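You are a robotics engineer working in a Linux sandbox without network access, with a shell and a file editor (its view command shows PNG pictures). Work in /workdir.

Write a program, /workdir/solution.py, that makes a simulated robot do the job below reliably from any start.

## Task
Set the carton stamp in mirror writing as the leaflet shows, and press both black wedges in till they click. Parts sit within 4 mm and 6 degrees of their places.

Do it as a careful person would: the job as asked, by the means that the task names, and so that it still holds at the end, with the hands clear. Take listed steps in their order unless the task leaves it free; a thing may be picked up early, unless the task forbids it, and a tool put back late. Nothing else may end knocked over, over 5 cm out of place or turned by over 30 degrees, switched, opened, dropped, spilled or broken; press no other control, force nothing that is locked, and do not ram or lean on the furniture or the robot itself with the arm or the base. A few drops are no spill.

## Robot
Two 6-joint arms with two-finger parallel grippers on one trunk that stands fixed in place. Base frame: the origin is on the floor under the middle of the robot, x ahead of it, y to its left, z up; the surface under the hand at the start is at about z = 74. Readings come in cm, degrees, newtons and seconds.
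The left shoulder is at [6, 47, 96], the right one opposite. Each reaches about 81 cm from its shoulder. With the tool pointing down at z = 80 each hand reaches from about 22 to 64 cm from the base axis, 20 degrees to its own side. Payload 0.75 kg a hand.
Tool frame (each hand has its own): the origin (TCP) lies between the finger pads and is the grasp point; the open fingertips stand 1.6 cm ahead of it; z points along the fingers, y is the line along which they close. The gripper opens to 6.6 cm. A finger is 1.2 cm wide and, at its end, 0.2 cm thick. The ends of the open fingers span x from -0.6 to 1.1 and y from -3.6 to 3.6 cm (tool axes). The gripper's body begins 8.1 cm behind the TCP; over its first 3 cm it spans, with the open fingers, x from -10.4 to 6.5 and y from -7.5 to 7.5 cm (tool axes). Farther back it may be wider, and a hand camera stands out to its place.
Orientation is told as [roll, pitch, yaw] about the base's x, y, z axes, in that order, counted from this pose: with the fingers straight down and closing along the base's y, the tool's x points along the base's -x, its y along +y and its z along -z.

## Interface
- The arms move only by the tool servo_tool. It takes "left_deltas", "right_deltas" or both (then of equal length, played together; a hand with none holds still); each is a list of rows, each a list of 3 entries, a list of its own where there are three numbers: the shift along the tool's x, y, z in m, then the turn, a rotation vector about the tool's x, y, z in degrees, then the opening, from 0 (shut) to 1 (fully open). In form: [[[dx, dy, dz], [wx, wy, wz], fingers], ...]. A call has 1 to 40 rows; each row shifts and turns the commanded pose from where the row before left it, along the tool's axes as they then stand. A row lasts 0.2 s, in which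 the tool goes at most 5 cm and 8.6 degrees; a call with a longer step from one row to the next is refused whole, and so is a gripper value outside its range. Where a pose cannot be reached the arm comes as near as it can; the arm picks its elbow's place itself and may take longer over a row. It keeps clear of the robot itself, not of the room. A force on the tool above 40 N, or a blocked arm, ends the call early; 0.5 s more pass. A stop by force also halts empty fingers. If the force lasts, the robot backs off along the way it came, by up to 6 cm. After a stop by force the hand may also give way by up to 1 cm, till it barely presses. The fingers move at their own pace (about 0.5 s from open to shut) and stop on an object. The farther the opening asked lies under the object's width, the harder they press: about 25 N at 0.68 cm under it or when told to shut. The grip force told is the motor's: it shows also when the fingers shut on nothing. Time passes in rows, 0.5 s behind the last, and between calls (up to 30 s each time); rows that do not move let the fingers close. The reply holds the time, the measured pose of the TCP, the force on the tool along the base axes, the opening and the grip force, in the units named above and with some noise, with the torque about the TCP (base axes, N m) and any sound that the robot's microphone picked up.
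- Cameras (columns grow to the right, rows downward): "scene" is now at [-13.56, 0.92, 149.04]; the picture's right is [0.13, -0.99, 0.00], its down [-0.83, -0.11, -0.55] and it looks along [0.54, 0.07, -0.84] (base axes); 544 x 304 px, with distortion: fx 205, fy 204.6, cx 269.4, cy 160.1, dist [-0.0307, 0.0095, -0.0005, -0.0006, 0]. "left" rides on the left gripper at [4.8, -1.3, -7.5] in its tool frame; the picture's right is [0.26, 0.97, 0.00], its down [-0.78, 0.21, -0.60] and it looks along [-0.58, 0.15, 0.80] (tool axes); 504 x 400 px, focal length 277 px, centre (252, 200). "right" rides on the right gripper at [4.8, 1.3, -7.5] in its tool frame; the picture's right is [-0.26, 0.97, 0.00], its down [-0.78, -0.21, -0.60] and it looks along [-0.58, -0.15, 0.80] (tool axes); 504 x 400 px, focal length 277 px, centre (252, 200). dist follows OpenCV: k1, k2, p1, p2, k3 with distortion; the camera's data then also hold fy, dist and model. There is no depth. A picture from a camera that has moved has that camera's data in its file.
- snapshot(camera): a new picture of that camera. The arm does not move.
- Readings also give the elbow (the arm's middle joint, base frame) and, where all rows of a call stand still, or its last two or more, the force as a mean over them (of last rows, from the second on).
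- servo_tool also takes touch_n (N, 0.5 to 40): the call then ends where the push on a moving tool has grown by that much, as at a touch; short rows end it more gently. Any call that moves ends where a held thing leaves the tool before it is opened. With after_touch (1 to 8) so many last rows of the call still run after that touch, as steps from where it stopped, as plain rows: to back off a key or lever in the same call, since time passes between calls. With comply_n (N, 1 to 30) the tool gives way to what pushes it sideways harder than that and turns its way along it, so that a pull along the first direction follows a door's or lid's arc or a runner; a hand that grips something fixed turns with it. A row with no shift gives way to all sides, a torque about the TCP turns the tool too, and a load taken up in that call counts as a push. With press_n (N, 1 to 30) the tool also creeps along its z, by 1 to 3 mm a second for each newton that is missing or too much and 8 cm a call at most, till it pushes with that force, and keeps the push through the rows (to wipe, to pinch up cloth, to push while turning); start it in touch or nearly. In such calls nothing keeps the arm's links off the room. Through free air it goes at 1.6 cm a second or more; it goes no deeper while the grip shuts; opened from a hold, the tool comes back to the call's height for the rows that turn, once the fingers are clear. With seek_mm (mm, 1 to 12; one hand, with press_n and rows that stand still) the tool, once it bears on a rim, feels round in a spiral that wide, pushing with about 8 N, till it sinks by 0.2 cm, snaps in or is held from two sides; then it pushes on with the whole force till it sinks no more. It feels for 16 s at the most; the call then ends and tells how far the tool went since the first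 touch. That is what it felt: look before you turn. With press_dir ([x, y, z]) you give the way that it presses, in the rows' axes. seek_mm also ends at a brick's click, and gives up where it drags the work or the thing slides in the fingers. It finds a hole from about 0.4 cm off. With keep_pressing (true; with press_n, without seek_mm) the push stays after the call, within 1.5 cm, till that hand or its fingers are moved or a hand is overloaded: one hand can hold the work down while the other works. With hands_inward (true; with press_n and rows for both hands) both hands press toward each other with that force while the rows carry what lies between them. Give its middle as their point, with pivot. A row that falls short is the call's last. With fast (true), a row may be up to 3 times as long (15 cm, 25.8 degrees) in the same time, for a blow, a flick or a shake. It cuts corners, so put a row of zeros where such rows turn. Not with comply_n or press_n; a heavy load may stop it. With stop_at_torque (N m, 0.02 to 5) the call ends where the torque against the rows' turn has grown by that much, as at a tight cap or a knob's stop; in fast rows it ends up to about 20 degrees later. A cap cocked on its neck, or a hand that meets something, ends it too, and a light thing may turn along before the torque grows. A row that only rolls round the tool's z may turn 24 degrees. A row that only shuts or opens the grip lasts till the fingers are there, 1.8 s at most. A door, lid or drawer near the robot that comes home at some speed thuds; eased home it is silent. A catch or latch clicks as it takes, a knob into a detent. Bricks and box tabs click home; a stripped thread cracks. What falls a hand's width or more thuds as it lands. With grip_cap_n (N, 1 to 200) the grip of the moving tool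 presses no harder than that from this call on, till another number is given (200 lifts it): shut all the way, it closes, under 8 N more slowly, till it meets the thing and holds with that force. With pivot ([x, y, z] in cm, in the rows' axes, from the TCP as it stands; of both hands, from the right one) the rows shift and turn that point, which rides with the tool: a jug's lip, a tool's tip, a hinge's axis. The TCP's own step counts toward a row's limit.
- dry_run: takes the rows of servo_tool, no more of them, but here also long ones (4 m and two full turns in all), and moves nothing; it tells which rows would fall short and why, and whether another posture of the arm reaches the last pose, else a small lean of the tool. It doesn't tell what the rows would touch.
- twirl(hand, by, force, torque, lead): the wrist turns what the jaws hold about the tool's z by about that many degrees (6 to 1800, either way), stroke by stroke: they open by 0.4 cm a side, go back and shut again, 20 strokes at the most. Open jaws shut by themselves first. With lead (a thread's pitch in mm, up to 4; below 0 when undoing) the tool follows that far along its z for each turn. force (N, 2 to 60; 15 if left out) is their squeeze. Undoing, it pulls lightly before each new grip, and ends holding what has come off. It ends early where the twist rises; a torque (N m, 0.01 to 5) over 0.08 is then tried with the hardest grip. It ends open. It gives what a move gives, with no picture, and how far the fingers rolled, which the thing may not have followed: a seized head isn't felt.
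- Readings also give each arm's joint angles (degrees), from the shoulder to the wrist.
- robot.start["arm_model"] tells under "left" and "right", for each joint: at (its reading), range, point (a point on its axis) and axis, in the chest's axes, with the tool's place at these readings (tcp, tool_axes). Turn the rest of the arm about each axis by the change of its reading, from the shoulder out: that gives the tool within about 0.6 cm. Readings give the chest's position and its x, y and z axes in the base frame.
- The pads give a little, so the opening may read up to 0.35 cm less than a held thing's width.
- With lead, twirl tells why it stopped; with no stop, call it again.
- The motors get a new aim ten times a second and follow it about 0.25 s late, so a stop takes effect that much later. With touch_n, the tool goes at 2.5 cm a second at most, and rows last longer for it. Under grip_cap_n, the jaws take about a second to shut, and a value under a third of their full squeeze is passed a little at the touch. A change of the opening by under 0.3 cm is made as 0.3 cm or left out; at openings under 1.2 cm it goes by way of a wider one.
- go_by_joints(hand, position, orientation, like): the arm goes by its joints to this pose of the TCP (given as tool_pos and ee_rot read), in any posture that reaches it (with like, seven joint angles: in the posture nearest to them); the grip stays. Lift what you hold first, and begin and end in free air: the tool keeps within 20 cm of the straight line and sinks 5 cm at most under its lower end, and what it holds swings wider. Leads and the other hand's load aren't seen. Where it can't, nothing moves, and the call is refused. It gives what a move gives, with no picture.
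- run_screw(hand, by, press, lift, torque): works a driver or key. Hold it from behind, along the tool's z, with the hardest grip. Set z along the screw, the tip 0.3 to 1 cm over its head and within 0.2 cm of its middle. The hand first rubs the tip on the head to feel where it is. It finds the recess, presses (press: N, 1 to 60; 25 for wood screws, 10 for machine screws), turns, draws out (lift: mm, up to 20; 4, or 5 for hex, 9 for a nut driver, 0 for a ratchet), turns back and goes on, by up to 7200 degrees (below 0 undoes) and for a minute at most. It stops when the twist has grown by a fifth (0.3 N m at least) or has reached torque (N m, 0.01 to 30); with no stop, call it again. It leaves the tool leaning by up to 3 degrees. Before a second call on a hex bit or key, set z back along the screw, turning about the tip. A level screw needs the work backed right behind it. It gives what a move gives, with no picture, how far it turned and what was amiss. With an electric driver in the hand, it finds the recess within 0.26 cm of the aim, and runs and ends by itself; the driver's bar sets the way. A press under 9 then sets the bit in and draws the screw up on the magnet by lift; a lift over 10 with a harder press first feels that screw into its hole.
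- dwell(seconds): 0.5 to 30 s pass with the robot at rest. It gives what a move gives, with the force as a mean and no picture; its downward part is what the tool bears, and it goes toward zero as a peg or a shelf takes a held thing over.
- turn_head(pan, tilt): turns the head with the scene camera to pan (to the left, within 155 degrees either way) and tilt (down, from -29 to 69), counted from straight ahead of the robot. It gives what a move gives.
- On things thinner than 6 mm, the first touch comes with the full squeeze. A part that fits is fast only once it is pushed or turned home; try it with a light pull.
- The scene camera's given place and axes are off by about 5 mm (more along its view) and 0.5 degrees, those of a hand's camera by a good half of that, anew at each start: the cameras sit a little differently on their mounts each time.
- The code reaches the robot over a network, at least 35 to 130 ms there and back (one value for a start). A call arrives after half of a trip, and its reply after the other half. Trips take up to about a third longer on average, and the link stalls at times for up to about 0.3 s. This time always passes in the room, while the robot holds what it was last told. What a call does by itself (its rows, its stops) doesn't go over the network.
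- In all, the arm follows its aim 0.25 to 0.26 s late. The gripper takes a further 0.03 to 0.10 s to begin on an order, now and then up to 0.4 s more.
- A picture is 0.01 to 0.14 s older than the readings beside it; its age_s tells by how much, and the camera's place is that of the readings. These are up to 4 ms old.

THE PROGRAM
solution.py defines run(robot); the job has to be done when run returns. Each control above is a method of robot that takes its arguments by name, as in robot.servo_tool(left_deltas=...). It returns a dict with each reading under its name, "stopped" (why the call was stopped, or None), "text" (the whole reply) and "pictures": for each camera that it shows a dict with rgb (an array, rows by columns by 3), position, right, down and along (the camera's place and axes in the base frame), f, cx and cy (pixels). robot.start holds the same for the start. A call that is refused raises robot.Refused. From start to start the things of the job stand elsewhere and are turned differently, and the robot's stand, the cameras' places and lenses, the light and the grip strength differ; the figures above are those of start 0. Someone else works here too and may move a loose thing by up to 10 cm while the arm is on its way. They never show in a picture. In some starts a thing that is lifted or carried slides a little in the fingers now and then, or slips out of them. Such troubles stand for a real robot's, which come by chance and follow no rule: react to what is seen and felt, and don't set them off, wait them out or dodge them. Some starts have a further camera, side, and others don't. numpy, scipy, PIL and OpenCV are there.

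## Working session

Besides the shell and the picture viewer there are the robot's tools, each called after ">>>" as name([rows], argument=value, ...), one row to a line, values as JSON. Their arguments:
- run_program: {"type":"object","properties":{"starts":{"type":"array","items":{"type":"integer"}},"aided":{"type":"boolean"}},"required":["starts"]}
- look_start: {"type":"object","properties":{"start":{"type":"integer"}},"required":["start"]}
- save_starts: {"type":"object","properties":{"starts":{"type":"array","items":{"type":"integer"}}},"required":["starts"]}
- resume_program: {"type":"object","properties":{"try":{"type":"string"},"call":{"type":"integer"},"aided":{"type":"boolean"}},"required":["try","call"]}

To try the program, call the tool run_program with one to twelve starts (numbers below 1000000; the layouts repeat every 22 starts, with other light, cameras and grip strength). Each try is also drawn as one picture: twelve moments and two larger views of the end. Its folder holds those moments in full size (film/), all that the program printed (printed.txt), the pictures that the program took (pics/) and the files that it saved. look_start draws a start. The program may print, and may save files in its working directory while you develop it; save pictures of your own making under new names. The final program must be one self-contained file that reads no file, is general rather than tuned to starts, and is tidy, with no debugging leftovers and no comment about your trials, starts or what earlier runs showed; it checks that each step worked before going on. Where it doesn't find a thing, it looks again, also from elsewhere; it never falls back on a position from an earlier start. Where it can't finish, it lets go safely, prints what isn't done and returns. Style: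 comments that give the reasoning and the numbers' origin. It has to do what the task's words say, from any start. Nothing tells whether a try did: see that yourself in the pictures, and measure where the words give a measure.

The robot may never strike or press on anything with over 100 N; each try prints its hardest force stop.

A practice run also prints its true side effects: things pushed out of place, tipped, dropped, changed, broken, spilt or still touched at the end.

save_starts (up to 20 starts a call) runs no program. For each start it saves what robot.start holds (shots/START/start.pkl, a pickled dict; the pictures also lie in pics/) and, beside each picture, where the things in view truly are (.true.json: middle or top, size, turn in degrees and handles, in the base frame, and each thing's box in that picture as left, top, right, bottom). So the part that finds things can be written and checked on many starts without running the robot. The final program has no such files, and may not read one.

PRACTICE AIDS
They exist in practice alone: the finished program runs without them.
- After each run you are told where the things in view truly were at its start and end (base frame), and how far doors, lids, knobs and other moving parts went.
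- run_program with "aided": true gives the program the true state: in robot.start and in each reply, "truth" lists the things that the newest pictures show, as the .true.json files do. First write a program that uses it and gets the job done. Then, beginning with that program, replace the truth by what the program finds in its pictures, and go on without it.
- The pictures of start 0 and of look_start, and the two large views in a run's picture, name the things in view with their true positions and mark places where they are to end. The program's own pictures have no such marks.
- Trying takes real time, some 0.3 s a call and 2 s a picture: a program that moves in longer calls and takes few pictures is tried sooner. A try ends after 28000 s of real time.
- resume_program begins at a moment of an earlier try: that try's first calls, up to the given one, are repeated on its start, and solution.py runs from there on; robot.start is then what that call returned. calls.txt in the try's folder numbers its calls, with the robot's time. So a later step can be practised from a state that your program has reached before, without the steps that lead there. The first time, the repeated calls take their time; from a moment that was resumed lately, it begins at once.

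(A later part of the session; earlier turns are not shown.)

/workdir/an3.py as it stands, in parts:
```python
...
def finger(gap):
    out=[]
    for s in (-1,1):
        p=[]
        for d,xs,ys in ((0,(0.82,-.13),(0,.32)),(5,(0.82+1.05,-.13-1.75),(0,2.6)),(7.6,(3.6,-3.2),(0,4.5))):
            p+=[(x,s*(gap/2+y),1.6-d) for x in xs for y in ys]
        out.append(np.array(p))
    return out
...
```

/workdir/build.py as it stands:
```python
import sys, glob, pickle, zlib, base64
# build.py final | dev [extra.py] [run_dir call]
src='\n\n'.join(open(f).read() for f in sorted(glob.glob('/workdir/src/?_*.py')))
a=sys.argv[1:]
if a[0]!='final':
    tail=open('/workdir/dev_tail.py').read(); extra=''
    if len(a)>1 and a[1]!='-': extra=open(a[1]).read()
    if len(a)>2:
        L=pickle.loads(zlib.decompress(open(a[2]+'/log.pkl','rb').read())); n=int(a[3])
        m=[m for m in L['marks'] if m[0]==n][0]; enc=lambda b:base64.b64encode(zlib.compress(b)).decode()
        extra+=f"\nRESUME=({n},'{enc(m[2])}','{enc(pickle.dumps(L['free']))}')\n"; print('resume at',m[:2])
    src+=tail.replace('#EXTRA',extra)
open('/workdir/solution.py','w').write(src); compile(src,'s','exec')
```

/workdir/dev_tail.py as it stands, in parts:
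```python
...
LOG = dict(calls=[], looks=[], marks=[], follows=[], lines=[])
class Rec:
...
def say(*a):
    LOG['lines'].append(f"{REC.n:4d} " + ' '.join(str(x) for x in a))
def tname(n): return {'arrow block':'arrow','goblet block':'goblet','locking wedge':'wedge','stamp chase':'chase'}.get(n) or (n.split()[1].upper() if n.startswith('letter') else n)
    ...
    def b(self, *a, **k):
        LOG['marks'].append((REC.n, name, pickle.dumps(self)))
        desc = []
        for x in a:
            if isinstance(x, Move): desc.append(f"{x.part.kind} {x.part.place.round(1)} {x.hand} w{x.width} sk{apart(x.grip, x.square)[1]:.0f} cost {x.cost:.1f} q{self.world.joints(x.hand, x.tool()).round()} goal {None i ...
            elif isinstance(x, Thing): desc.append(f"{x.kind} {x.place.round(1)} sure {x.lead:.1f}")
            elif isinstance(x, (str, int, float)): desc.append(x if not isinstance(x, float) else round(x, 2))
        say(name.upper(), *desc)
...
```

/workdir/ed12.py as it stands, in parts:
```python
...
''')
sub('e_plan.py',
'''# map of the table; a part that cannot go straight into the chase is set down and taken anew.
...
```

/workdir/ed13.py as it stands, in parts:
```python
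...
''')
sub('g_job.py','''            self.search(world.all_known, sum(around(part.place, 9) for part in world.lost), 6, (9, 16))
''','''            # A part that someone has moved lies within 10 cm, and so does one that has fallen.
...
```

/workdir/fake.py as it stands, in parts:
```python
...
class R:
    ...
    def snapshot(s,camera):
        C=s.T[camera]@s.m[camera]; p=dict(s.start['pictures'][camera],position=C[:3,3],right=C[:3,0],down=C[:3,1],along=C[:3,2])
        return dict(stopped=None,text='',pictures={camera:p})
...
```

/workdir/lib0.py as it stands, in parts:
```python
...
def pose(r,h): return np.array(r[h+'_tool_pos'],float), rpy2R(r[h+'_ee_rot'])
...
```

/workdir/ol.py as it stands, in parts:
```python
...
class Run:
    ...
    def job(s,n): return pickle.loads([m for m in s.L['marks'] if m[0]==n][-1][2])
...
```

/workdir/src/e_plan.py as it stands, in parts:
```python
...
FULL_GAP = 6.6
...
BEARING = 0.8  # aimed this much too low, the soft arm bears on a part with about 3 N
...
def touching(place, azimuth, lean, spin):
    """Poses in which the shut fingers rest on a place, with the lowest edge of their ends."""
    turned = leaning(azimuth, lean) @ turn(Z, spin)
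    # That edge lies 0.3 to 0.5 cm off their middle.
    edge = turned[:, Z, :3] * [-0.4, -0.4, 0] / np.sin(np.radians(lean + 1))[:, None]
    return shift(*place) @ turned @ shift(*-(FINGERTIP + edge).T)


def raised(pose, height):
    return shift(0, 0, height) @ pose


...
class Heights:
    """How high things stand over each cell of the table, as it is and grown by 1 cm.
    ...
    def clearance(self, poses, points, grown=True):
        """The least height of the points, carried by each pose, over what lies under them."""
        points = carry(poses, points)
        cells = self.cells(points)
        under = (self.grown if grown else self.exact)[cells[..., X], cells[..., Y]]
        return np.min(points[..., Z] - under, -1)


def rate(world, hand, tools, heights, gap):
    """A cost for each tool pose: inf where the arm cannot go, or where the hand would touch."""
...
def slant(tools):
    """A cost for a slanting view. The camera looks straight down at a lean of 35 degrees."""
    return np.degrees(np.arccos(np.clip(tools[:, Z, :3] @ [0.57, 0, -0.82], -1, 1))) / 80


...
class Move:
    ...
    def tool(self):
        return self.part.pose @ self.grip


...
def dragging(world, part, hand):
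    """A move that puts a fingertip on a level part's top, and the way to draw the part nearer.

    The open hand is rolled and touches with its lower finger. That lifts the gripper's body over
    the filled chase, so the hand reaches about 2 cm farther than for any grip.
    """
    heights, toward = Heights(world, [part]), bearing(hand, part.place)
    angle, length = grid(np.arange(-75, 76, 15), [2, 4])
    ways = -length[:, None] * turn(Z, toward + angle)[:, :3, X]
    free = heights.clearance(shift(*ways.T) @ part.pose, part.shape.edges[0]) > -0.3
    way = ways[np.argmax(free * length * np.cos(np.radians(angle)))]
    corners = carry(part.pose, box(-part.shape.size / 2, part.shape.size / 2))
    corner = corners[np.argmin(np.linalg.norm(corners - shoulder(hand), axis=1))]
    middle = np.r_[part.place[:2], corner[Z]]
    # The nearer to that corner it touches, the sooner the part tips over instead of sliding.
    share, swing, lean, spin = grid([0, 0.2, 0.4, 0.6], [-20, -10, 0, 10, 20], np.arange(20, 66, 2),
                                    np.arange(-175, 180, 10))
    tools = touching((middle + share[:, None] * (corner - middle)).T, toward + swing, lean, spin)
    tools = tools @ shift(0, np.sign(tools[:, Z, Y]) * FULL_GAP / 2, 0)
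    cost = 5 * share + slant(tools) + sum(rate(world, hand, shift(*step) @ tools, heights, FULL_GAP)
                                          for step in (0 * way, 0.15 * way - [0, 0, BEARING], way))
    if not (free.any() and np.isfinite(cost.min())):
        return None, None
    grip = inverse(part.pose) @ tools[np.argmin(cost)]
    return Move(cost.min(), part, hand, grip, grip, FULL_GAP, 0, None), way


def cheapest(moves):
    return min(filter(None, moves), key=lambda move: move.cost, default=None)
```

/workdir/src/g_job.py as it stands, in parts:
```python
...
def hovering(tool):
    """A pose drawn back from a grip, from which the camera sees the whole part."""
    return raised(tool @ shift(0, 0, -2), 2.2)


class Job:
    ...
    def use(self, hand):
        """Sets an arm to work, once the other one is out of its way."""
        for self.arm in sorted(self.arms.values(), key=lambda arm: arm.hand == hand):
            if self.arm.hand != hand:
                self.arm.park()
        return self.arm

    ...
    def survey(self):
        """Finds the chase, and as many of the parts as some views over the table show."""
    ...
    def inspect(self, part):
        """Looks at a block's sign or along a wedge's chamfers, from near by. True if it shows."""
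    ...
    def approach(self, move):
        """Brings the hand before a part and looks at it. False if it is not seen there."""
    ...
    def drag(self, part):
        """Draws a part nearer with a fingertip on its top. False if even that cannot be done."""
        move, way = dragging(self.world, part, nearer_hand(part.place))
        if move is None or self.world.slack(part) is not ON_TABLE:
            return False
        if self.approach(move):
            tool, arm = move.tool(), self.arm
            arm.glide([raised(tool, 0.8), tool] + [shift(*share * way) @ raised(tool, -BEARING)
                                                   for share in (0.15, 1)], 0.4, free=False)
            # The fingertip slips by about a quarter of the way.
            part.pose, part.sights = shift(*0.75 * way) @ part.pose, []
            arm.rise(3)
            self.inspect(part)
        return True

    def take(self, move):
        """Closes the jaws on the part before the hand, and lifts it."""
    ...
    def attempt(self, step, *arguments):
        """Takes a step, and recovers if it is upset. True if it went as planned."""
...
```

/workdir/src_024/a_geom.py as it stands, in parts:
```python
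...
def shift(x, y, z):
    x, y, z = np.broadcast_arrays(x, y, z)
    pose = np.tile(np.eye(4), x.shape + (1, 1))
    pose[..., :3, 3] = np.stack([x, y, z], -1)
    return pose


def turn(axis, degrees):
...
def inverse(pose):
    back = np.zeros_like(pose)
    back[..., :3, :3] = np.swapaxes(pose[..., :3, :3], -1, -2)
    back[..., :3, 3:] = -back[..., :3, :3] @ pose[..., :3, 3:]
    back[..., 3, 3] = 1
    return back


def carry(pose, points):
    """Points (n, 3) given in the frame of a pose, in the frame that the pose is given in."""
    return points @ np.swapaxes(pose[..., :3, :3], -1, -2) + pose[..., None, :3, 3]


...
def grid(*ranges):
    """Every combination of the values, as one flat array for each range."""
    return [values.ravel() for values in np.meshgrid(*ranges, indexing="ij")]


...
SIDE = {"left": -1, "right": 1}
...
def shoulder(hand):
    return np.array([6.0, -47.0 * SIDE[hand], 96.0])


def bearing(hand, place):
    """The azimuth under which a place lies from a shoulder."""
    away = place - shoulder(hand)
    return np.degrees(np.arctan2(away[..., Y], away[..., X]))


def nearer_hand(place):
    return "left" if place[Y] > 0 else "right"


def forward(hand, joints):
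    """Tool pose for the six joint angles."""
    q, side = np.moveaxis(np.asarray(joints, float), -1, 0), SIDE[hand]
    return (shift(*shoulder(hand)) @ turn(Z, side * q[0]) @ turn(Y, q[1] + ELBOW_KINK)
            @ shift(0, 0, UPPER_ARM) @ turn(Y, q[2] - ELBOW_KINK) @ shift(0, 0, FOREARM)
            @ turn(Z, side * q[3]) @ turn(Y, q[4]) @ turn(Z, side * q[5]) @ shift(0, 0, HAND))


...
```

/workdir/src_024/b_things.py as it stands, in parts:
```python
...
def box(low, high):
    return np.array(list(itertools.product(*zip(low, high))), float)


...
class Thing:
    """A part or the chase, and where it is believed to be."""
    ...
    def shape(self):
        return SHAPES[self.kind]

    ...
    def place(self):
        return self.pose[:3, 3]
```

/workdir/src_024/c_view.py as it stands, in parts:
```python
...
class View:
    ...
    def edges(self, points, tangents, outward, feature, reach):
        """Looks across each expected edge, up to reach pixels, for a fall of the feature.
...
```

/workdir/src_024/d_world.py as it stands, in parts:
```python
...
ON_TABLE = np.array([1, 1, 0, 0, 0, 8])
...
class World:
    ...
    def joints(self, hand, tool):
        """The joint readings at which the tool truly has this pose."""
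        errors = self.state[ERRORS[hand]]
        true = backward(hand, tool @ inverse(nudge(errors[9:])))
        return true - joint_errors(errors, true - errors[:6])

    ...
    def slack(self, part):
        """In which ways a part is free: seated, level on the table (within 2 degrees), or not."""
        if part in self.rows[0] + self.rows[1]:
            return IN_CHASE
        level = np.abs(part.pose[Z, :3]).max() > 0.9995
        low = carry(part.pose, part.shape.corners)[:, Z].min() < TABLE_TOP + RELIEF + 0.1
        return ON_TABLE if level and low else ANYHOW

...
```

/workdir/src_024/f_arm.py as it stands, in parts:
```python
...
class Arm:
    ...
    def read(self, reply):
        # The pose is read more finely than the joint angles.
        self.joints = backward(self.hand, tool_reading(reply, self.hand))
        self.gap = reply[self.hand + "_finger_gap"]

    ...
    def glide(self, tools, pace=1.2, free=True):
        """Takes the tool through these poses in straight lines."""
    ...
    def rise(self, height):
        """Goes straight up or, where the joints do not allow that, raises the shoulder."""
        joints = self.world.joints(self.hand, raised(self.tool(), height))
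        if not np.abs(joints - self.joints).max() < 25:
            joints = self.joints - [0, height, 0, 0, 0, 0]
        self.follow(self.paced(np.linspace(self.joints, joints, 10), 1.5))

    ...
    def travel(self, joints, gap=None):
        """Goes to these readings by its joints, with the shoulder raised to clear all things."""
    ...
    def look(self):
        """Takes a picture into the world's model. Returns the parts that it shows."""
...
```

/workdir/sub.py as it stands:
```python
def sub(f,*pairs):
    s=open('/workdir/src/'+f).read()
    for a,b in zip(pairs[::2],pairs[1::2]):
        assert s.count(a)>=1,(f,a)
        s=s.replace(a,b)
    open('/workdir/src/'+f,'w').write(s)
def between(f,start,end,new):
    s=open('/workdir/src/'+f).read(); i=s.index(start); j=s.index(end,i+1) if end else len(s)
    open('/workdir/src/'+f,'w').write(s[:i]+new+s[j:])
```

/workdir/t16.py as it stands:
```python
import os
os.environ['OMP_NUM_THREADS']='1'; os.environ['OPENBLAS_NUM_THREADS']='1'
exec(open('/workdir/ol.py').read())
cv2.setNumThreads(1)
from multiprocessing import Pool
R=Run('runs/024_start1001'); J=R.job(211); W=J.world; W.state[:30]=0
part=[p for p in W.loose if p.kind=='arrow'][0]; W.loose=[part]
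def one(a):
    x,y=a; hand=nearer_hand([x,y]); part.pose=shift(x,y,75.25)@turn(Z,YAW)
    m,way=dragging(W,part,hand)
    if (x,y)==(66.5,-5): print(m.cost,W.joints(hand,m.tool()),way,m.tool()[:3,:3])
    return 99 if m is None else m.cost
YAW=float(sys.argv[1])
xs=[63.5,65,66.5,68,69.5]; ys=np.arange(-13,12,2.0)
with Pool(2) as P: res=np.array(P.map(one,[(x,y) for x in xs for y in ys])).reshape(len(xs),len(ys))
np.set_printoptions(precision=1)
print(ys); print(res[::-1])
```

>>> resume_program(try="024_start1001", call=211, aided=true)

```text
start 1001: the program ran to its end; ended at 561 s after 47 calls; force stops 0; side effects: none; picture: runs/026_start1001/film.png
truly, at the start (base frame, cm): letter f block middle [30.1, 24.6, 75.2], turned -75.0 degrees; letter r block middle [62.9, 28.0, 75.2], turned 69.0 degrees; letter a block middle [60.7, -29.4, 75.2], turned 101.0 degrees; letter g block middle [45.4, -28.0, 75.2], turned -53.0 degrees; letter i block middle [66.5, 8.9, 75.2], turned 7.0 degrees; letter l block middle [43.5, 26.0, 75.2], turned 51.0 degrees; letter e block middle [42.2, -2.7, 75.2], turned -121.0 degrees; arrow block middle [67.0, -14.4, 75.2], turned -167.0 degrees; letter g block middle [55.1, 16.0, 75.2], turned -147.0 degrees; letter l block middle [53.0, 26.5, 75.2], turned -12.0 degrees; letter a block middle [33.8, -5.1, 75.2], turned -119.0 degrees; letter s block middle [48.2, 33.8, 75.2], turned -66.0 degrees; letter s block middle [43.8, -18.2, 75.2], turned -9.0 degrees; goblet block middle [66.4, -23.7, 75.2], turned 92.0 degrees; locking wedge middle [41.4, -42.1, 75.1], turned 33.0 degrees; locking wedge middle [35.2, 6.1, 75.1], turned -71.0 degrees
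truly, at the end (base frame, cm): letter f block middle [57.3, -13.8, 76.6], turned -90.0 degrees; letter r block middle [57.3, -11.2, 76.6], turned -90.0 degrees; letter a block middle [60.7, -29.4, 75.2], turned 101.0 degrees; letter g block middle [45.4, -28.0, 75.2], turned -53.0 degrees; letter i block middle [57.3, -2.9, 76.6], turned 90.0 degrees; letter l block middle [43.5, 26.0, 75.2], turned 51.0 degrees; letter e block middle [57.3, 1.3, 76.6], turned -90.0 degrees; arrow block middle [50.7, 1.2, 76.6], turned -90.0 degrees; letter g block middle [57.3, -5.1, 76.6], turned -90.0 degrees; letter l block middle [57.3, -1.1, 76.6], turned -90.0 degrees; letter a block middle [57.3, -8.2, 76.6], turned -90.0 degrees; letter s block middle [43.8, -18.2, 75.2], turned -9.0 degrees; goblet block middle [66.4, -23.7, 75.2], turned 92.0 degrees; locking wedge middle [41.4, -42.1, 75.1], turned 33.0 degrees; locking wedge middle [57.3, 3.9, 77.0], turned 90.0 degrees; stamp chase middle [54.0, -5.0, 75.2], turned -90.0 degrees
 211 RESCUE arrow [67.1 -5.9 75.2] sure 0.0
 211 DRAG arrow [67.1 -5.9 75.2] sure 0.0
 213   look r ar | 
 215 INSPECT arrow [64.8 -7.9 75.2] sure 0.0
 217    FORGET arrow [64.8  -7.92 75.25]
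 217   look r F R A G I ar | 
 217   inspect -> False
 217 TRUTH [([67.2, -5.4, 75.2], -170.0, 0)]
 217 RESCUE arrow [67.2 -5.8 75.2] sure 0.0
 217 DRAG arrow [67.2 -5.8 75.2] sure 0.0
 219   look r ar | 
 221 INSPECT arrow [64.9 -7.8 75.2] sure 0.0
 223    FORGET arrow [64.93 -7.84 75.25]
 223   look r F R A G I L ar | 
 223   inspect -> False
 223 TRUTH [([65.4, -6.0, 74.9], 7.0, 90)]
 223 RESCUE arrow [65.6 -6.4 74.9] sure 0.0
 225   look r R A G I ar | 
 225 TAKE arrow [65.5 -6.4 74.9] right w4.0 sk8 cost 5.0 q[  39.   69.   40.  -20.   33. -140.] goal None
 228    trim 2 [0.03 0.07 0.01]
 229    grip 3.96
 230 PUT_ASIDE
 230 SET_DOWN
 232   look r ar | 
 235 TRUTH [([34.8, 6.4, 74.9], 98.0, 90)]
 235 PICK arrow [35.   6.  74.9] right w4.0 sk0 cost 4.0 q[  50.   53.   79.   69.   40. -110.] goal [36.  10.  75.2]
 237   look r ar | 
 237 TAKE arrow [35.4  6.3 74.9] right w4.0 sk0 cost 4.0 q[  51.   53.   78.   69.   39. -109.] goal [36.  10.  75.2]
 239    grip 3.89
 240 SET_DOWN
 242   look r ar | arrow*[ 0.4 -0.   0.1] 
 245 TRUTH [([35.6, 10.2, 75.2], 105.0, 0)]
 245 PICK arrow [36.  10.  75.2] left w1.8 sk0 cost 1.3 q[42. 53. 68. 20. 79. 45.] goal None
 248   look l ar | 
 248 TAKE arrow [35.8  9.8 75.3] left w1.8 sk0 cost 1.3 q[42. 53. 68. 20. 79. 45.] goal None
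 250    grip 1.68
 251 LOAD 1
 253   look l ar A G I L E | arrow*[ 0.3 -0.3  0. ] 
 255    lower 2 [-0.13 -0.23  0.13]
 256   look l ar | arrow*[ 0.3 -0.4 -0. ] 
 258 TRUTH [([50.7, 1.2, 76.6], -90.0, 0)]
calls 258 looks 11 t 561.4 cpu 37 MB 436
```

```bash
cd /workdir && cat > x_d3.py <<'EOF'
def dev_main(job):
    W=job.world
    def truth(): return [(x['centre'],x['yaw'],x['tilt']) for x in REC.truth if 'arrow' in x['name']]
    part=[p for p in W.loose if p.kind=='arrow'][0]
    move,way=dragging(W,part,'right'); job.approach(move); arm=job.arm; tool=move.tool()
    say('way',way,'q',W.joints('right',tool),'tool',tool[:3,:3].ravel(), 'tip in part',carry(move.grip,np.array([[.35,-3.3,1.6],[.35,3.3,1.6]])).ravel(),truth())
    arm.glide([raised(tool,0.8)]); say(arm.tool()[:3,3]-raised(tool,0.8)[:3,3])
    for s,dp in ((0,0.2),(0.07,0.5),(0.15,0.8),(0.3,0.8),(0.45,0.8),(0.6,0.8),(1,0.8)):
        t=shift(*s*way)@raised(tool,-dp); arm.glide([t],0.4,free=False); d=arm.tool()[:3,3]-s*way-tool[:3,3]
        r=REC.snapshot(camera='right'); say('  ',s,d,arm.joints-W.joints('right',t),LOG['calls'][-2][3]['right_wrist_force'],truth())
    print('\n'.join(l[:250] for l in LOG['lines']))
EOF
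python build.py dev x_d3.py runs/024_start1001 211
```

```text
resume at (211, 'advance')
```

>>> resume_program(try="024_start1001", call=211, aided=true)

```text
start 1001: the program ran to its end; ended at 441 s after 17 calls; force stops 0; side effects: none; picture: runs/027_start1001/film.png
truly, at the start (base frame, cm): letter f block middle [30.1, 24.6, 75.2], turned -75.0 degrees; letter r block middle [62.9, 28.0, 75.2], turned 69.0 degrees; letter a block middle [60.7, -29.4, 75.2], turned 101.0 degrees; letter g block middle [45.4, -28.0, 75.2], turned -53.0 degrees; letter i block middle [66.5, 8.9, 75.2], turned 7.0 degrees; letter l block middle [43.5, 26.0, 75.2], turned 51.0 degrees; letter e block middle [42.2, -2.7, 75.2], turned -121.0 degrees; arrow block middle [67.0, -14.4, 75.2], turned -167.0 degrees; letter g block middle [55.1, 16.0, 75.2], turned -147.0 degrees; letter l block middle [53.0, 26.5, 75.2], turned -12.0 degrees; letter a block middle [33.8, -5.1, 75.2], turned -119.0 degrees; letter s block middle [48.2, 33.8, 75.2], turned -66.0 degrees; letter s block middle [43.8, -18.2, 75.2], turned -9.0 degrees; goblet block middle [66.4, -23.7, 75.2], turned 92.0 degrees; locking wedge middle [41.4, -42.1, 75.1], turned 33.0 degrees; locking wedge middle [35.2, 6.1, 75.1], turned -71.0 degrees
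truly, at the end (base frame, cm): letter f block middle [57.3, -13.8, 76.6], turned -90.0 degrees; letter r block middle [57.3, -11.2, 76.6], turned -90.0 degrees; letter a block middle [60.7, -29.4, 75.2], turned 101.0 degrees; letter g block middle [45.4, -28.0, 75.2], turned -53.0 degrees; letter i block middle [57.3, -2.9, 76.6], turned 90.0 degrees; letter l block middle [43.5, 26.0, 75.2], turned 51.0 degrees; letter e block middle [57.3, 1.3, 76.6], turned -90.0 degrees; arrow block middle [67.2, -5.4, 75.2], turned -170.0 degrees; letter g block middle [57.3, -5.1, 76.6], turned -90.0 degrees; letter l block middle [57.3, -1.1, 76.6], turned -90.0 degrees; letter a block middle [57.3, -8.2, 76.6], turned -90.0 degrees; letter s block middle [48.2, 33.8, 75.2], turned -66.0 degrees; letter s block middle [43.8, -18.2, 75.2], turned -9.0 degrees; goblet block middle [66.4, -23.7, 75.2], turned 92.0 degrees; locking wedge middle [41.4, -42.1, 75.1], turned 33.0 degrees; locking wedge middle [57.3, 3.9, 77.0], turned 90.0 degrees
 213   look r ar | 
 213 way [-3.32 -2.23 -0.  ] q [32.54 68.79 37.99 32.01 28.72 -0.28] tool [-0.84 -0.29  0.46  0.06  0.79  0.61 -0.54  0.54 -0.64] tip in part [-0.    0.22  1.55  1.06 -5.22  5.13] [([67.0, -5.4, 75.2], -170.0, 0)]
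 214 [0.05 0.18 0.07]
 216    0 [0.13 0.12 0.54] [-0.06 -0.25 -0.77 -0.13  0.77  0.09] [4.0, 3.1, 0.0] [([67.0, -5.4, 75.2], -170.0, 0)]
 218    0.07 [0.05 0.11 0.25] [ 0.08 -0.86  0.54  0.13 -0.27 -0.26] [-15.9, -8.4, 2.3] [([67.1, -5.4, 75.2], -170.0, 0)]
 220    0.15 [ 0.16  0.22 -0.09] [ 0.02 -0.29 -0.39  0.64  0.02 -0.94] [19.5, 10.4, -1.5] [([67.1, -5.4, 75.3], -170.0, 1)]
 222    0.3 [-0.11  0.13 -0.7 ] [ 0.06 -0.19  0.35  1.08 -0.13 -1.01] [1.1, 0.7, -1.2] [([67.1, -5.4, 75.2], -170.0, 0)]
 224    0.45 [-0.01  0.16 -0.61] [ 0.09  0.01 -0.37 -0.28  0.31  0.23] [-10.3, -5.3, 1.1] [([67.2, -5.4, 75.2], -170.0, 0)]
 226    0.6 [-0.16  0.11 -1.05] [ 0.12  0.15  0.22  0.75 -0.19 -1.06] [9.0, 4.2, -4.6] [([67.2, -5.4, 75.2], -170.0, 0)]
 228    1 [-0.02  0.12 -0.74] [ 0.05  0.06 -0.19  0.16  0.15 -0.18] [6.5, 3.5, -3.6] [([67.2, -5.4, 75.2], -170.0, 0)]
calls 228 looks 1 t 441.0 cpu 1 MB 129
```

```bash
cd /workdir && python - <<'EOF'
import cv2,glob,numpy as np
f=sorted(glob.glob('/workdir/runs/027_start1001/pics/*right.png'),key=lambda f:int(f.split('/')[-1].split('_')[0])); print([x[-14:] for x in f])
ims=[cv2.imread(x)[::-1,::-1] for x in f[-8:-2]]
ims=[ims[0]]+ims[1:]
ims=[(255*(i/255)**0.6).astype('u1') for i in ims]
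cv2.imwrite('/workdir/v/a.png',np.vstack([np.hstack(ims[:3]),np.hstack(ims[3:6])]))
EOF
```

```text
['/251_right.png', '/253_right.png', '/256_right.png', '/258_right.png', '/260_right.png', '/262_right.png', '/264_right.png', '/266_right.png', '/268_right.png']
```

View /workdir/v/a.png

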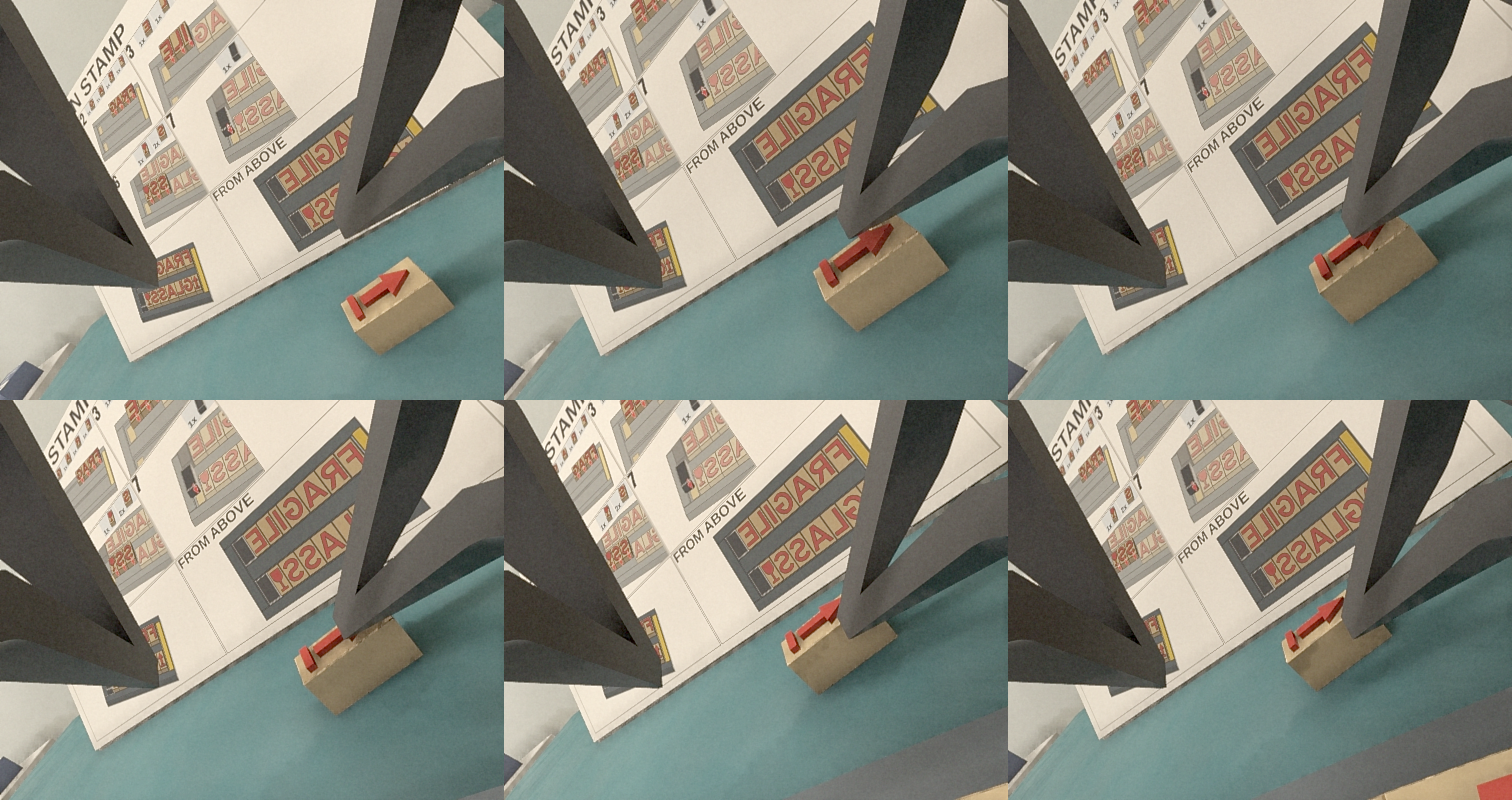

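```bash
cd /workdir && python - <<'EOF'
exec(open('sub.py').read())
sub('e_plan.py',
'''    # The nearer to that corner it touches, the sooner the part tips over instead of sliding.
    share, swing, lean, spin = grid([0, 0.2, 0.4, 0.6], [-20, -10, 0, 10, 20], np.arange(20, 66, 2),
                                    np.arange(-175, 180, 10))
''','''    # The nearer to that corner it touches, the sooner it slips off, or the part tips over.
    share, swing, lean, spin = grid(np.arange(-0.6, 0.7, 0.2), [-20, -10, 0, 10, 20],
                                    np.arange(20, 66, 2), np.arange(-175, 180, 10))
''',
'''    cost = 5 * share + slant(tools) + sum(rate(world, hand, shift(*step) @ tools, heights, FULL_GAP)
                                          for step in (0 * way, 0.15 * way - [0, 0, BEARING], way))
''','''    cost = 12 * share + sum(rate(world, hand, shift(*step) @ tools, heights, FULL_GAP)
                            for step in (0 * way, 0.05 * way - [0, 0, BEARING], way))
''')
sub('g_job.py','for share in (0.15, 1)]','for share in (0.05, 1)]')
EOF
python t16.py 10; cat > x_d4.py <<'EOF'
def dev_main(job):
    W=job.world; job.survey()
    def truth(p):
        T=[x for x in REC.truth if tname(x['name'])==p[0]]
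        if not T: return None
        x=min(T,key=lambda x:np.linalg.norm(x['centre']-p[1])); return x['centre'],x['yaw'],x['tilt']
    far=lambda p:-min(np.linalg.norm((p.place-shoulder(h))[:2]) for h in SIDE)
    for part in sorted(W.loose,key=far)[:4]:
        job.inspect(part)
        if part not in W.loose: continue
        key=(part.kind,part.place.copy()); a=truth(key); m,way=dragging(W,part,nearer_hand(part.place))
        if m is None: print(part.kind,a,'none'); continue
        ok=job.attempt(job.drag,part); b=truth(key); T=m.grip
        print(part.kind,'%.1f'%np.linalg.norm((key[1]-shoulder(m.hand))[:2]),ok,'way',way[:2],'moved',None if b is None else (np.array(b[0])-a[0]),b and b[2],'updown',(part.pose@T)[2,:3], 'known',[p.kind for p in W.loose if np.linalg.norm(p.place-key[1])<5])
EOF
python build.py dev x_d4.py
```

```text
5.792473756016993 [34.47 68.22 38.66 17.25 26.62 12.55] [-2.58 -3.05 -0.  ] [[-0.79 -0.3   0.53]
 [ 0.02  0.85  0.52]
 [-0.61  0.43 -0.67]]
[-13. -11.  -9.  -7.  -5.  -3.  -1.   1.   3.   5.   7.   9.  11.]
[[-6.3 -3.8  4.  11.6 99.  99.  99.  99.  99.   9.5  2.5 -4.  -5.8]
 [-6.8 -5.7 -3.8  5.2 12.5 99.  99.  99.   9.3  2.2 -4.8 -6.1 -6.7]
 [-7.1 -6.8 -5.8 -4.   5.8 15.5 99.   9.6  2.1 -5.  -6.2 -6.8 -7.1]
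 [-7.2 -7.2 -6.7 -5.6 -3.4  5.8 15.   3.1 -4.7 -6.3 -6.7 -7.1 -7.2]
 [-7.2 -7.2 -7.2 -7.  -5.7 -3.4  6.  -1.6 -6.2 -6.8 -7.  -7.2 -7.2]]
```

>>> run_program(starts=[1005,1000,9,1003], aided=true)

```text
start 1005: the program ran to its end; ended at 130 s after 48 calls; force stops 0; side effects: none; picture: runs/028_start1005/film.png
truly, at the start (base frame, cm): letter f block middle [54.1, 27.7, 75.2], turned 30.0 degrees; letter r block middle [38.7, 9.9, 75.2], turned 179.0 degrees; letter a block middle [64.0, -38.4, 75.2], turned -162.0 degrees; letter g block middle [42.0, -29.8, 75.2], turned 0.0 degrees; letter i block middle [67.1, 7.5, 75.2], turned 72.0 degrees; letter l block middle [40.9, 1.8, 75.2], turned -1.0 degrees; letter e block middle [32.8, -38.4, 75.2], turned -80.0 degrees; arrow block middle [46.0, 12.1, 75.2], turned 80.0 degrees; letter g block middle [38.6, -16.8, 75.2], turned -120.0 degrees; letter l block middle [53.7, 18.3, 75.2], turned 93.0 degrees; letter a block middle [51.1, -45.4, 75.2], turned -45.0 degrees; letter s block middle [68.4, -10.5, 75.2], turned -135.0 degrees; letter s block middle [44.2, -23.5, 75.2], turned -78.0 degrees; goblet block middle [67.8, -17.9, 75.2], turned -36.0 degrees; locking wedge middle [59.8, -24.6, 75.1], turned -50.0 degrees; locking wedge middle [32.1, -2.7, 75.1], turned 83.0 degrees
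truly, at the end (base frame, cm): letter f block middle [54.1, 27.7, 75.2], turned 30.0 degrees; letter r block middle [38.7, 9.9, 75.2], turned 179.0 degrees; letter a block middle [64.0, -38.4, 75.2], turned -162.0 degrees; letter g block middle [42.0, -29.8, 75.2], turned 0.0 degrees; letter i block middle [64.1, 9.3, 75.2], turned 71.0 degrees; letter l block middle [40.9, 1.8, 75.2], turned -1.0 degrees; letter e block middle [32.8, -38.4, 75.2], turned -80.0 degrees; arrow block middle [46.0, 12.1, 75.2], turned 80.0 degrees; letter g block middle [38.6, -16.8, 75.2], turned -120.0 degrees; letter l block middle [53.7, 18.3, 75.2], turned 93.0 degrees; letter a block middle [51.1, -45.4, 75.2], turned -45.0 degrees; letter s block middle [65.7, -12.3, 75.2], turned -142.0 degrees; letter s block middle [44.2, -23.5, 75.2], turned -78.0 degrees; goblet block middle [65.1, -19.3, 75.2], turned -36.0 degrees; locking wedge middle [56.4, -25.8, 75.1], turned -50.0 degrees; locking wedge middle [32.1, -2.7, 75.1], turned 83.0 degrees
I 73.3 True way [-3.35  2.19] moved [-3.   1.8  0. ] 0 updown [-0.72 -0.51 -0.47] known ['I']
S 71.9 True way [-3.46 -2.01] moved [-2.7 -1.8  0. ] 0 updown [ 0.69 -0.06 -0.72] known ['S']
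goblet 67.9 True way [-3.63 -1.69] moved [-2.7 -1.4  0. ] 0 updown [-0.56 -0.05 -0.83] known ['goblet']
wedge 58.0 True way [-3.7  -1.52] moved [-3.4 -1.2  0. ] 90 updown [-0.33  0.09 -0.94] known ['wedge']
calls 48 looks 18 t 130.3 cpu 16 MB 273

start 1000: the program ran to its end; ended at 171 s after 62 calls; force stops 0; side effects: none; picture: runs/028_start1000/film.png
truly, at the start (base frame, cm): letter f block middle [46.3, 26.8, 75.2], turned -149.0 degrees; letter r block middle [44.3, 12.3, 75.2], turned 63.0 degrees; letter a block middle [42.7, -21.3, 75.2], turned 7.0 degrees; letter g block middle [58.7, -32.1, 75.2], turned 163.0 degrees; letter i block middle [41.4, -9.6, 75.2], turned 154.0 degrees; letter l block middle [65.6, -12.9, 75.2], turned -115.0 degrees; letter e block middle [63.8, -22.2, 75.2], turned 104.0 degrees; arrow block middle [37.7, 16.4, 75.2], turned -167.0 degrees; letter g block middle [65.9, 11.7, 75.2], turned -133.0 degrees; letter l block middle [51.9, 30.4, 75.2], turned 2.0 degrees; letter a block middle [74.5, -23.6, 75.2], turned 36.0 degrees; letter s block middle [38.1, 34.5, 75.2], turned 133.0 degrees; letter s block middle [35.9, -29.5, 75.2], turned -106.0 degrees; goblet block middle [26.7, -27.6, 75.2], turned -127.0 degrees; locking wedge middle [55.0, -21.6, 75.1], turned -126.0 degrees; locking wedge middle [43.7, -27.9, 75.1], turned 113.0 degrees
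truly, at the end (base frame, cm): letter f block middle [46.3, 26.8, 75.2], turned -149.0 degrees; letter r block middle [44.3, 12.3, 75.2], turned 63.0 degrees; letter a block middle [42.7, -21.3, 75.2], turned 7.0 degrees; letter g block middle [58.7, -32.1, 75.2], turned 163.0 degrees; letter i block middle [41.4, -9.6, 75.2], turned 154.0 degrees; letter l block middle [66.1, -16.7, 75.2], turned -121.0 degrees; letter e block middle [61.1, -24.1, 75.2], turned 104.0 degrees; arrow block middle [37.7, 16.4, 75.2], turned -167.0 degrees; letter g block middle [62.1, 13.4, 75.2], turned -135.0 degrees; letter l block middle [51.9, 30.4, 75.2], turned 2.0 degrees; letter a block middle [71.3, -25.0, 75.2], turned 33.0 degrees; letter s block middle [38.1, 34.5, 75.2], turned 133.0 degrees; letter s block middle [35.9, -29.5, 75.2], turned -106.0 degrees; goblet block middle [26.7, -27.6, 75.2], turned -127.0 degrees; locking wedge middle [55.0, -21.6, 75.1], turned -126.0 degrees; locking wedge middle [43.7, -27.9, 75.1], turned 113.0 degrees
A 73.0 True way [-3.79 -1.28] moved [-3.2 -1.4  0. ] 0 updown [-0.62  0.62 -0.47] known ['A']
G 70.2 True way [-3.46  2.  ] moved [-3.8  1.7  0. ] 0 updown [ 0.67 -0.06 -0.74] known ['G']
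L 69.1 True way [-0.03 -4.  ] moved [ 0.5 -3.8  0. ] 0 updown [-0.65  0.17 -0.74] known ['L']
E 63.3 True way [-3.15 -2.46] moved [-2.7 -1.9  0. ] 0 updown [-0.31 -0.14 -0.94] known ['E']
calls 62 looks 24 t 171.2 cpu 20 MB 273

start 9: the program ran to its end; ended at 138 s after 46 calls; force stops 0; side effects: none; picture: runs/028_start9/film.png
truly, at the start (base frame, cm): letter f block middle [45.7, 24.1, 75.2], turned -130.0 degrees; letter r block middle [52.7, 28.1, 75.2], turned 138.0 degrees; letter a block middle [69.2, -15.4, 75.2], turned -160.0 degrees; letter g block middle [63.3, -22.0, 75.2], turned 36.0 degrees; letter i block middle [43.2, 12.9, 75.2], turned 90.0 degrees; letter l block middle [34.2, -0.5, 75.2], turned 157.0 degrees; letter e block middle [55.9, -35.7, 75.2], turned 122.0 degrees; arrow block middle [39.8, 2.1, 75.2], turned -2.0 degrees; letter g block middle [52.1, 14.5, 75.2], turned 14.0 degrees; letter l block middle [57.6, 21.9, 75.2], turned 90.0 degrees; letter a block middle [37.5, -28.8, 75.2], turned -39.0 degrees; letter s block middle [68.2, -8.3, 75.2], turned -165.0 degrees; letter s block middle [55.6, -27.4, 75.2], turned 85.0 degrees; goblet block middle [37.3, -6.9, 75.2], turned 160.0 degrees; locking wedge middle [46.2, -51.6, 75.1], turned 76.0 degrees; locking wedge middle [33.2, -14.2, 75.1], turned 16.0 degrees
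truly, at the end (base frame, cm): letter f block middle [45.7, 24.1, 75.2], turned -130.0 degrees; letter r block middle [52.7, 28.1, 75.2], turned 138.0 degrees; letter a block middle [69.3, -15.4, 75.2], turned -160.0 degrees; letter g block middle [60.1, -23.4, 75.2], turned 31.0 degrees; letter i block middle [43.2, 12.9, 75.2], turned 90.0 degrees; letter l block middle [34.2, -0.5, 75.2], turned 157.0 degrees; letter e block middle [55.9, -35.7, 75.2], turned 122.0 degrees; arrow block middle [39.8, 2.1, 75.2], turned -2.0 degrees; letter g block middle [52.1, 14.5, 75.2], turned 14.0 degrees; letter l block middle [57.6, 21.9, 75.2], turned 90.0 degrees; letter a block middle [37.5, -28.8, 75.2], turned -39.0 degrees; letter s block middle [65.1, -10.4, 75.2], turned -164.0 degrees; letter s block middle [55.6, -27.4, 75.2], turned 85.0 degrees; goblet block middle [37.3, -6.9, 75.2], turned 160.0 degrees; locking wedge middle [46.2, -51.6, 75.1], turned 76.0 degrees; locking wedge middle [33.2, -14.2, 75.1], turned 16.0 degrees
S 73.1 True way [-3.41 -2.09] moved [-3.1 -2.1  0. ] 0 updown [-0.6   0.6  -0.53] known ['S']
A 70.7 True way [-3.59 -1.76] moved [0.1 0.  0. ] 0 updown [-0.69 -0.19 -0.69] known ['A']
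G 62.4 True way [-3.68 -1.57] moved [-3.2 -1.4  0. ] 0 updown [-0.24 -0.24 -0.94] known ['G']
calls 46 looks 18 t 138.1 cpu 21 MB 380

start 1003: the program ran to its end; ended at 113 s after 43 calls; force stops 0; side effects: none; picture: runs/028_start1003/film.png
truly, at the start (base frame, cm): letter f block middle [51.0, 25.5, 75.2], turned -123.0 degrees; letter r block middle [31.3, 9.8, 75.2], turned 150.0 degrees; letter a block middle [35.1, -15.2, 75.2], turned -36.0 degrees; letter g block middle [29.3, -22.5, 75.2], turned -122.0 degrees; letter i block middle [40.0, 18.2, 75.2], turned 97.0 degrees; letter l block middle [48.7, 33.0, 75.2], turned -97.0 degrees; letter e block middle [46.2, -29.0, 75.2], turned 8.0 degrees; arrow block middle [23.3, 8.8, 75.2], turned 30.0 degrees; letter g block middle [40.0, 2.4, 75.2], turned -86.0 degrees; letter l block middle [58.4, 23.3, 75.2], turned -19.0 degrees; letter a block middle [67.2, 8.4, 75.2], turned -116.0 degrees; letter s block middle [66.5, 17.6, 75.2], turned 125.0 degrees; letter s block middle [63.5, -30.4, 75.2], turned -56.0 degrees; goblet block middle [55.0, -25.5, 75.2], turned 88.0 degrees; locking wedge middle [61.9, -17.3, 75.1], turned -53.0 degrees; locking wedge middle [45.9, -16.3, 75.1], turned -21.0 degrees
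truly, at the end (base frame, cm): letter f block middle [51.0, 25.5, 75.2], turned -123.0 degrees; letter r block middle [31.3, 9.8, 75.2], turned 150.0 degrees; letter a block middle [35.1, -15.2, 75.2], turned -36.0 degrees; letter g block middle [29.3, -22.5, 75.2], turned -122.0 degrees; letter i block middle [40.0, 18.2, 75.2], turned 97.0 degrees; letter l block middle [48.7, 33.0, 75.2], turned -97.0 degrees; letter e block middle [46.2, -29.0, 75.2], turned 8.0 degrees; arrow block middle [23.3, 8.8, 75.2], turned 30.0 degrees; letter g block middle [40.0, 2.4, 75.2], turned -86.0 degrees; letter l block middle [58.4, 23.3, 75.2], turned -19.0 degrees; letter a block middle [67.2, 8.4, 75.2], turned -116.0 degrees; letter s block middle [63.2, 19.3, 75.2], turned 126.0 degrees; letter s block middle [63.5, -30.4, 75.2], turned -56.0 degrees; goblet block middle [55.0, -25.5, 75.2], turned 88.0 degrees; locking wedge middle [61.0, -16.6, 75.1], turned -53.0 degrees; locking wedge middle [45.9, -16.3, 75.1], turned -21.0 degrees
A 72.6 True way [-1.83  3.56] moved [0. 0. 0.] 0 updown [-0.75  0.35 -0.56] known ['A']
S 67.8 True way [-3.58  1.78] moved [-3.3  1.7  0. ] 0 updown [-0.56 -0.05 -0.83] known ['S']
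wedge 62.9 True way [-3.56 -1.83] moved [-0.9  0.7  0. ] 90 updown [-0.31 -0.14 -0.94] known ['wedge']
S 59.3 False way [-3.86 -1.06] moved [0. 0. 0.] 0 updown [-0.34  0.03 -0.94] known ['S']
calls 43 looks 17 t 112.9 cpu 16 MB 272
```

```bash
cd /workdir && python lg.py 028_start1003 16 45 | cut -c1-1500; python - <<'EOF'
exec(open('/workdir/ol.py').read())
for r in ('028_start1003','028_start9','028_start1005'):
    R=Run('runs/'+r)
    for f in R.L['follows']:
        if not f['free']:
            e=forward(f['hand'],f['q'])[:3,3]-forward(f['hand'],f['path'][-1])[:3,3]
            print(r,f['n'],f['q0'].round(),f['q'].round(),'miss',e,(f['q']-f['path'][-1]))
EOF
```

```text
17 look l A S / 17 DRAG A [67. 7.8 75.2] sure 0.0 / 19 look l / 19 INSPECT A [67. 7.8 75.2] sure 0.0 / 21 look l A / 21 INSPECT S [66.4 16.9 75.2] sure 0.0 / 23 look l F L A S / 23 DRAG S [66.7 16.8 75.2] sure 0.0 / 25 look l A S / 27 INSPECT S [64. 18.2 75.2] sure 0.0 / 29 look l S / 29 INSPECT wedge [ 61.2 -17.9 75.1] sure 1.7 / 32 look r we / 32 DRAG wedge [ 61.9 -18.2 75.1] sure 4.8 / 34 look r we / 36 INSPECT wedge [ 59.2 -19.6 75.1] sure 4.8 / 38 look r we S go / 38 INSPECT S [ 63.4 -31.5 75.3] sure 0.0 / 40 look r S go / 40 DRAG S [ 63.2 -31.3 75.3] sure 0.0 / 42 look r S / 42 UPSET out of reach / 42 RECOVER
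028_start1003 26 [ 25.  56.  52.  16.  43. -29.] [ 25.  52.  68.  23.  31. -36.] miss [ 0.24 -0.01  0.99] [-0.13 -1.08  0.46  0.53 -0.35 -0.5 ]
028_start1003 35 [27. 57. 46. -8. 57.  1.] [ 27.  52.  65. -10.  43.   4.] miss [ 0.18 -0.11  0.41] [-0.09 -0.43  0.13 -0.37 -0.13  0.02]
028_start9 25 [ 27.  60.  53.  66.  23. -26.] [ 28.  59.  63.  91.  20. -53.] miss [0.2  0.16 0.77] [ 0.09 -0.52 -0.21  0.04 -0.17 -0.09]
028_start9 33 [ 29.  56.  56. -32.  29.  37.] [ 29.  55.  68. -49.  21.  55.] miss [0.12 0.13 0.18] [ 0.02  0.01 -0.29  0.14 -0.09 -0.3 ]
028_start9 43 [ 21.  56.  44.  -4.  60. -21.] [ 21.  51.  63.  -5.  46. -20.] miss [0.18 0.09 1.03] [ 0.01 -1.07  0.16  0.01  0.12 -0.22]
028_start1005 20 [ 30.  60.  58.  80.  22. -63.] [ 30.  59.  66. 104.  22. -88.] miss [ 0.14 -0.3   0.87] [ 0.21 -0.61 -0.11  0.69 -0.14 -0.75]
028_start1005 29 [ 28.  58.  53.  29.  29. 141.] [ 29.  56.  64.  41.  20. 128.] miss [0.2  0.19 0.82] [ 0.03 -0.62 -0.08  0.57 -0.04 -0.74]
028_start1005 37 [ 27.  55.  53. -20.  39.  27.] [ 27.  52.  68. -26.  27.  34.] miss [0.31 0.11 0.8 ] [-0.05 -0.61 -0.04 -0.29 -0.41  0.22]
028_start1005 45 [ 29.  48.  62. -12.  50.  45.] [ 28.  45.  77. -15.  37.  49.] miss [0.34 0.1  0.74] [-0.05 -0.58 -0.25 -0.13 -0.03 -0.52]
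```

```bash
cd /workdir && python - <<'EOF'
exec(open('sub.py').read())
between('e_plan.py','def dragging(','def cheapest(','''def dragging(world, part, hand, setbacks):
    """How a fingertip on a level part's top can draw it nearer: its grip, and the way to go.

    The open hand is rolled and touches with its lower finger. That lifts the gripper's body over
    the filled chase, so the hand reaches 1 to 2 cm farther than with any grip of both fingers.
    """
    heights, toward = Heights(world, [part]), bearing(hand, part.place)
    angle, length = grid(np.arange(-75, 76, 15), [2, 4])
    ways = -length[:, None] * turn(Z, toward + angle)[:, :3, X]
    free = heights.clearance(shift(*ways.T) @ part.pose, part.shape.edges[0]) > -0.3
    way = ways[np.argmax(free * length * np.cos(np.radians(angle)))]
    corners = carry(part.pose, box(-part.shape.size / 2, part.shape.size / 2))
    corner = corners[np.argmin(np.linalg.norm(corners - shoulder(hand), axis=1))]
    middle = np.r_[part.place[:2], corner[Z]]
    share, swing, lean, spin = grid(np.arange(-0.6, 0.7, 0.2), [-20, -10, 0, 10, 20],
                                    np.arange(20, 66, 2), np.arange(-175, 180, 10))
    tools = touching((middle + share[:, None] * (corner - middle)).T, toward + swing, lean, spin)
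    tools = tools @ shift(0, np.sign(tools[:, Z, Y]) * FULL_GAP / 2, 0)
    # The nearer to that corner it touches, the sooner it slips off, or the part tips over. Yet
    # each setback favours another spot.
    cost = 12 * share + 3 * np.sin(7 * setbacks * share) + slant(tools)
    for step in (0 * way, 0.05 * way - [0, 0, BEARING], way):
        cost += rate(world, hand, shift(*step) @ tools, heights, FULL_GAP)
    if free.any() and np.isfinite(cost.min()):
        return inverse(part.pose) @ tools[np.argmin(cost)], way
    return None, None


''')
between('g_job.py','    def drag(self, part):','    def take(self, move):','''    def drag(self, part):
        """Draws a part nearer with a fingertip on its top. False if even that cannot be done."""
        world, hand = self.world, nearer_hand(part.place)
        grip, way = dragging(world, part, hand, self.setbacks)
        if grip is None or world.slack(part) is not ON_TABLE:
            return False
        arm = self.use(hand)
        arm.travel(world.joints(hand, hovering(part.pose @ grip)), FULL_GAP)
        arm.look()
        if part in world.loose:
            tool = part.pose @ grip
            # It bears on harder once the shoulder has turned back, which may lift the tip.
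            arm.glide([shift(*share * way) @ raised(tool, -depth * BEARING) for share, depth
                       in ((0, -1), (0, 0), (0.05, 1), (0.2, 1.5), (1, 1.5))], 0.4, free=False)
            # The fingertip slips by about an eighth of the way.
            part.pose, part.sights = shift(*0.87 * way) @ part.pose, []
            arm.rise(3.5)
            self.inspect(part)
        return True

''')
EOF
cat > x_d4.py <<'EOF'
def dev_main(job):
    W=job.world; job.survey()
    def truth(p):
        T=[x for x in REC.truth if tname(x['name'])==p[0]]
        if not T: return None
        x=min(T,key=lambda x:np.linalg.norm(x['centre']-p[1])); return x['centre'],x['yaw'],x['tilt']
    far=lambda p:-min(np.linalg.norm((p.place-shoulder(h))[:2]) for h in SIDE)
    for part in sorted(W.loose,key=far)[:3]:
        job.setbacks=0
        job.inspect(part); key=(part.kind,part.place.copy())
        for k in range(3):
            part=min(W.loose,key=lambda p:np.linalg.norm(p.place-key[1])); job.setbacks+=1
            a=truth(key); ok=job.attempt(job.drag,part); b=truth(key); d=None if None in (a,b) else np.array(b[0])-a[0]
            print(part.kind,'%.1f'%-far(Thing('A',shift(*key[1]))),ok,'moved',d,b and b[2],'known',[p.kind for p in W.loose if np.linalg.norm(p.place-key[1])<5])
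            if d is not None and np.linalg.norm(d)>1.5: break
EOF
python build.py dev x_d4.py
```

```text
(no output)
```

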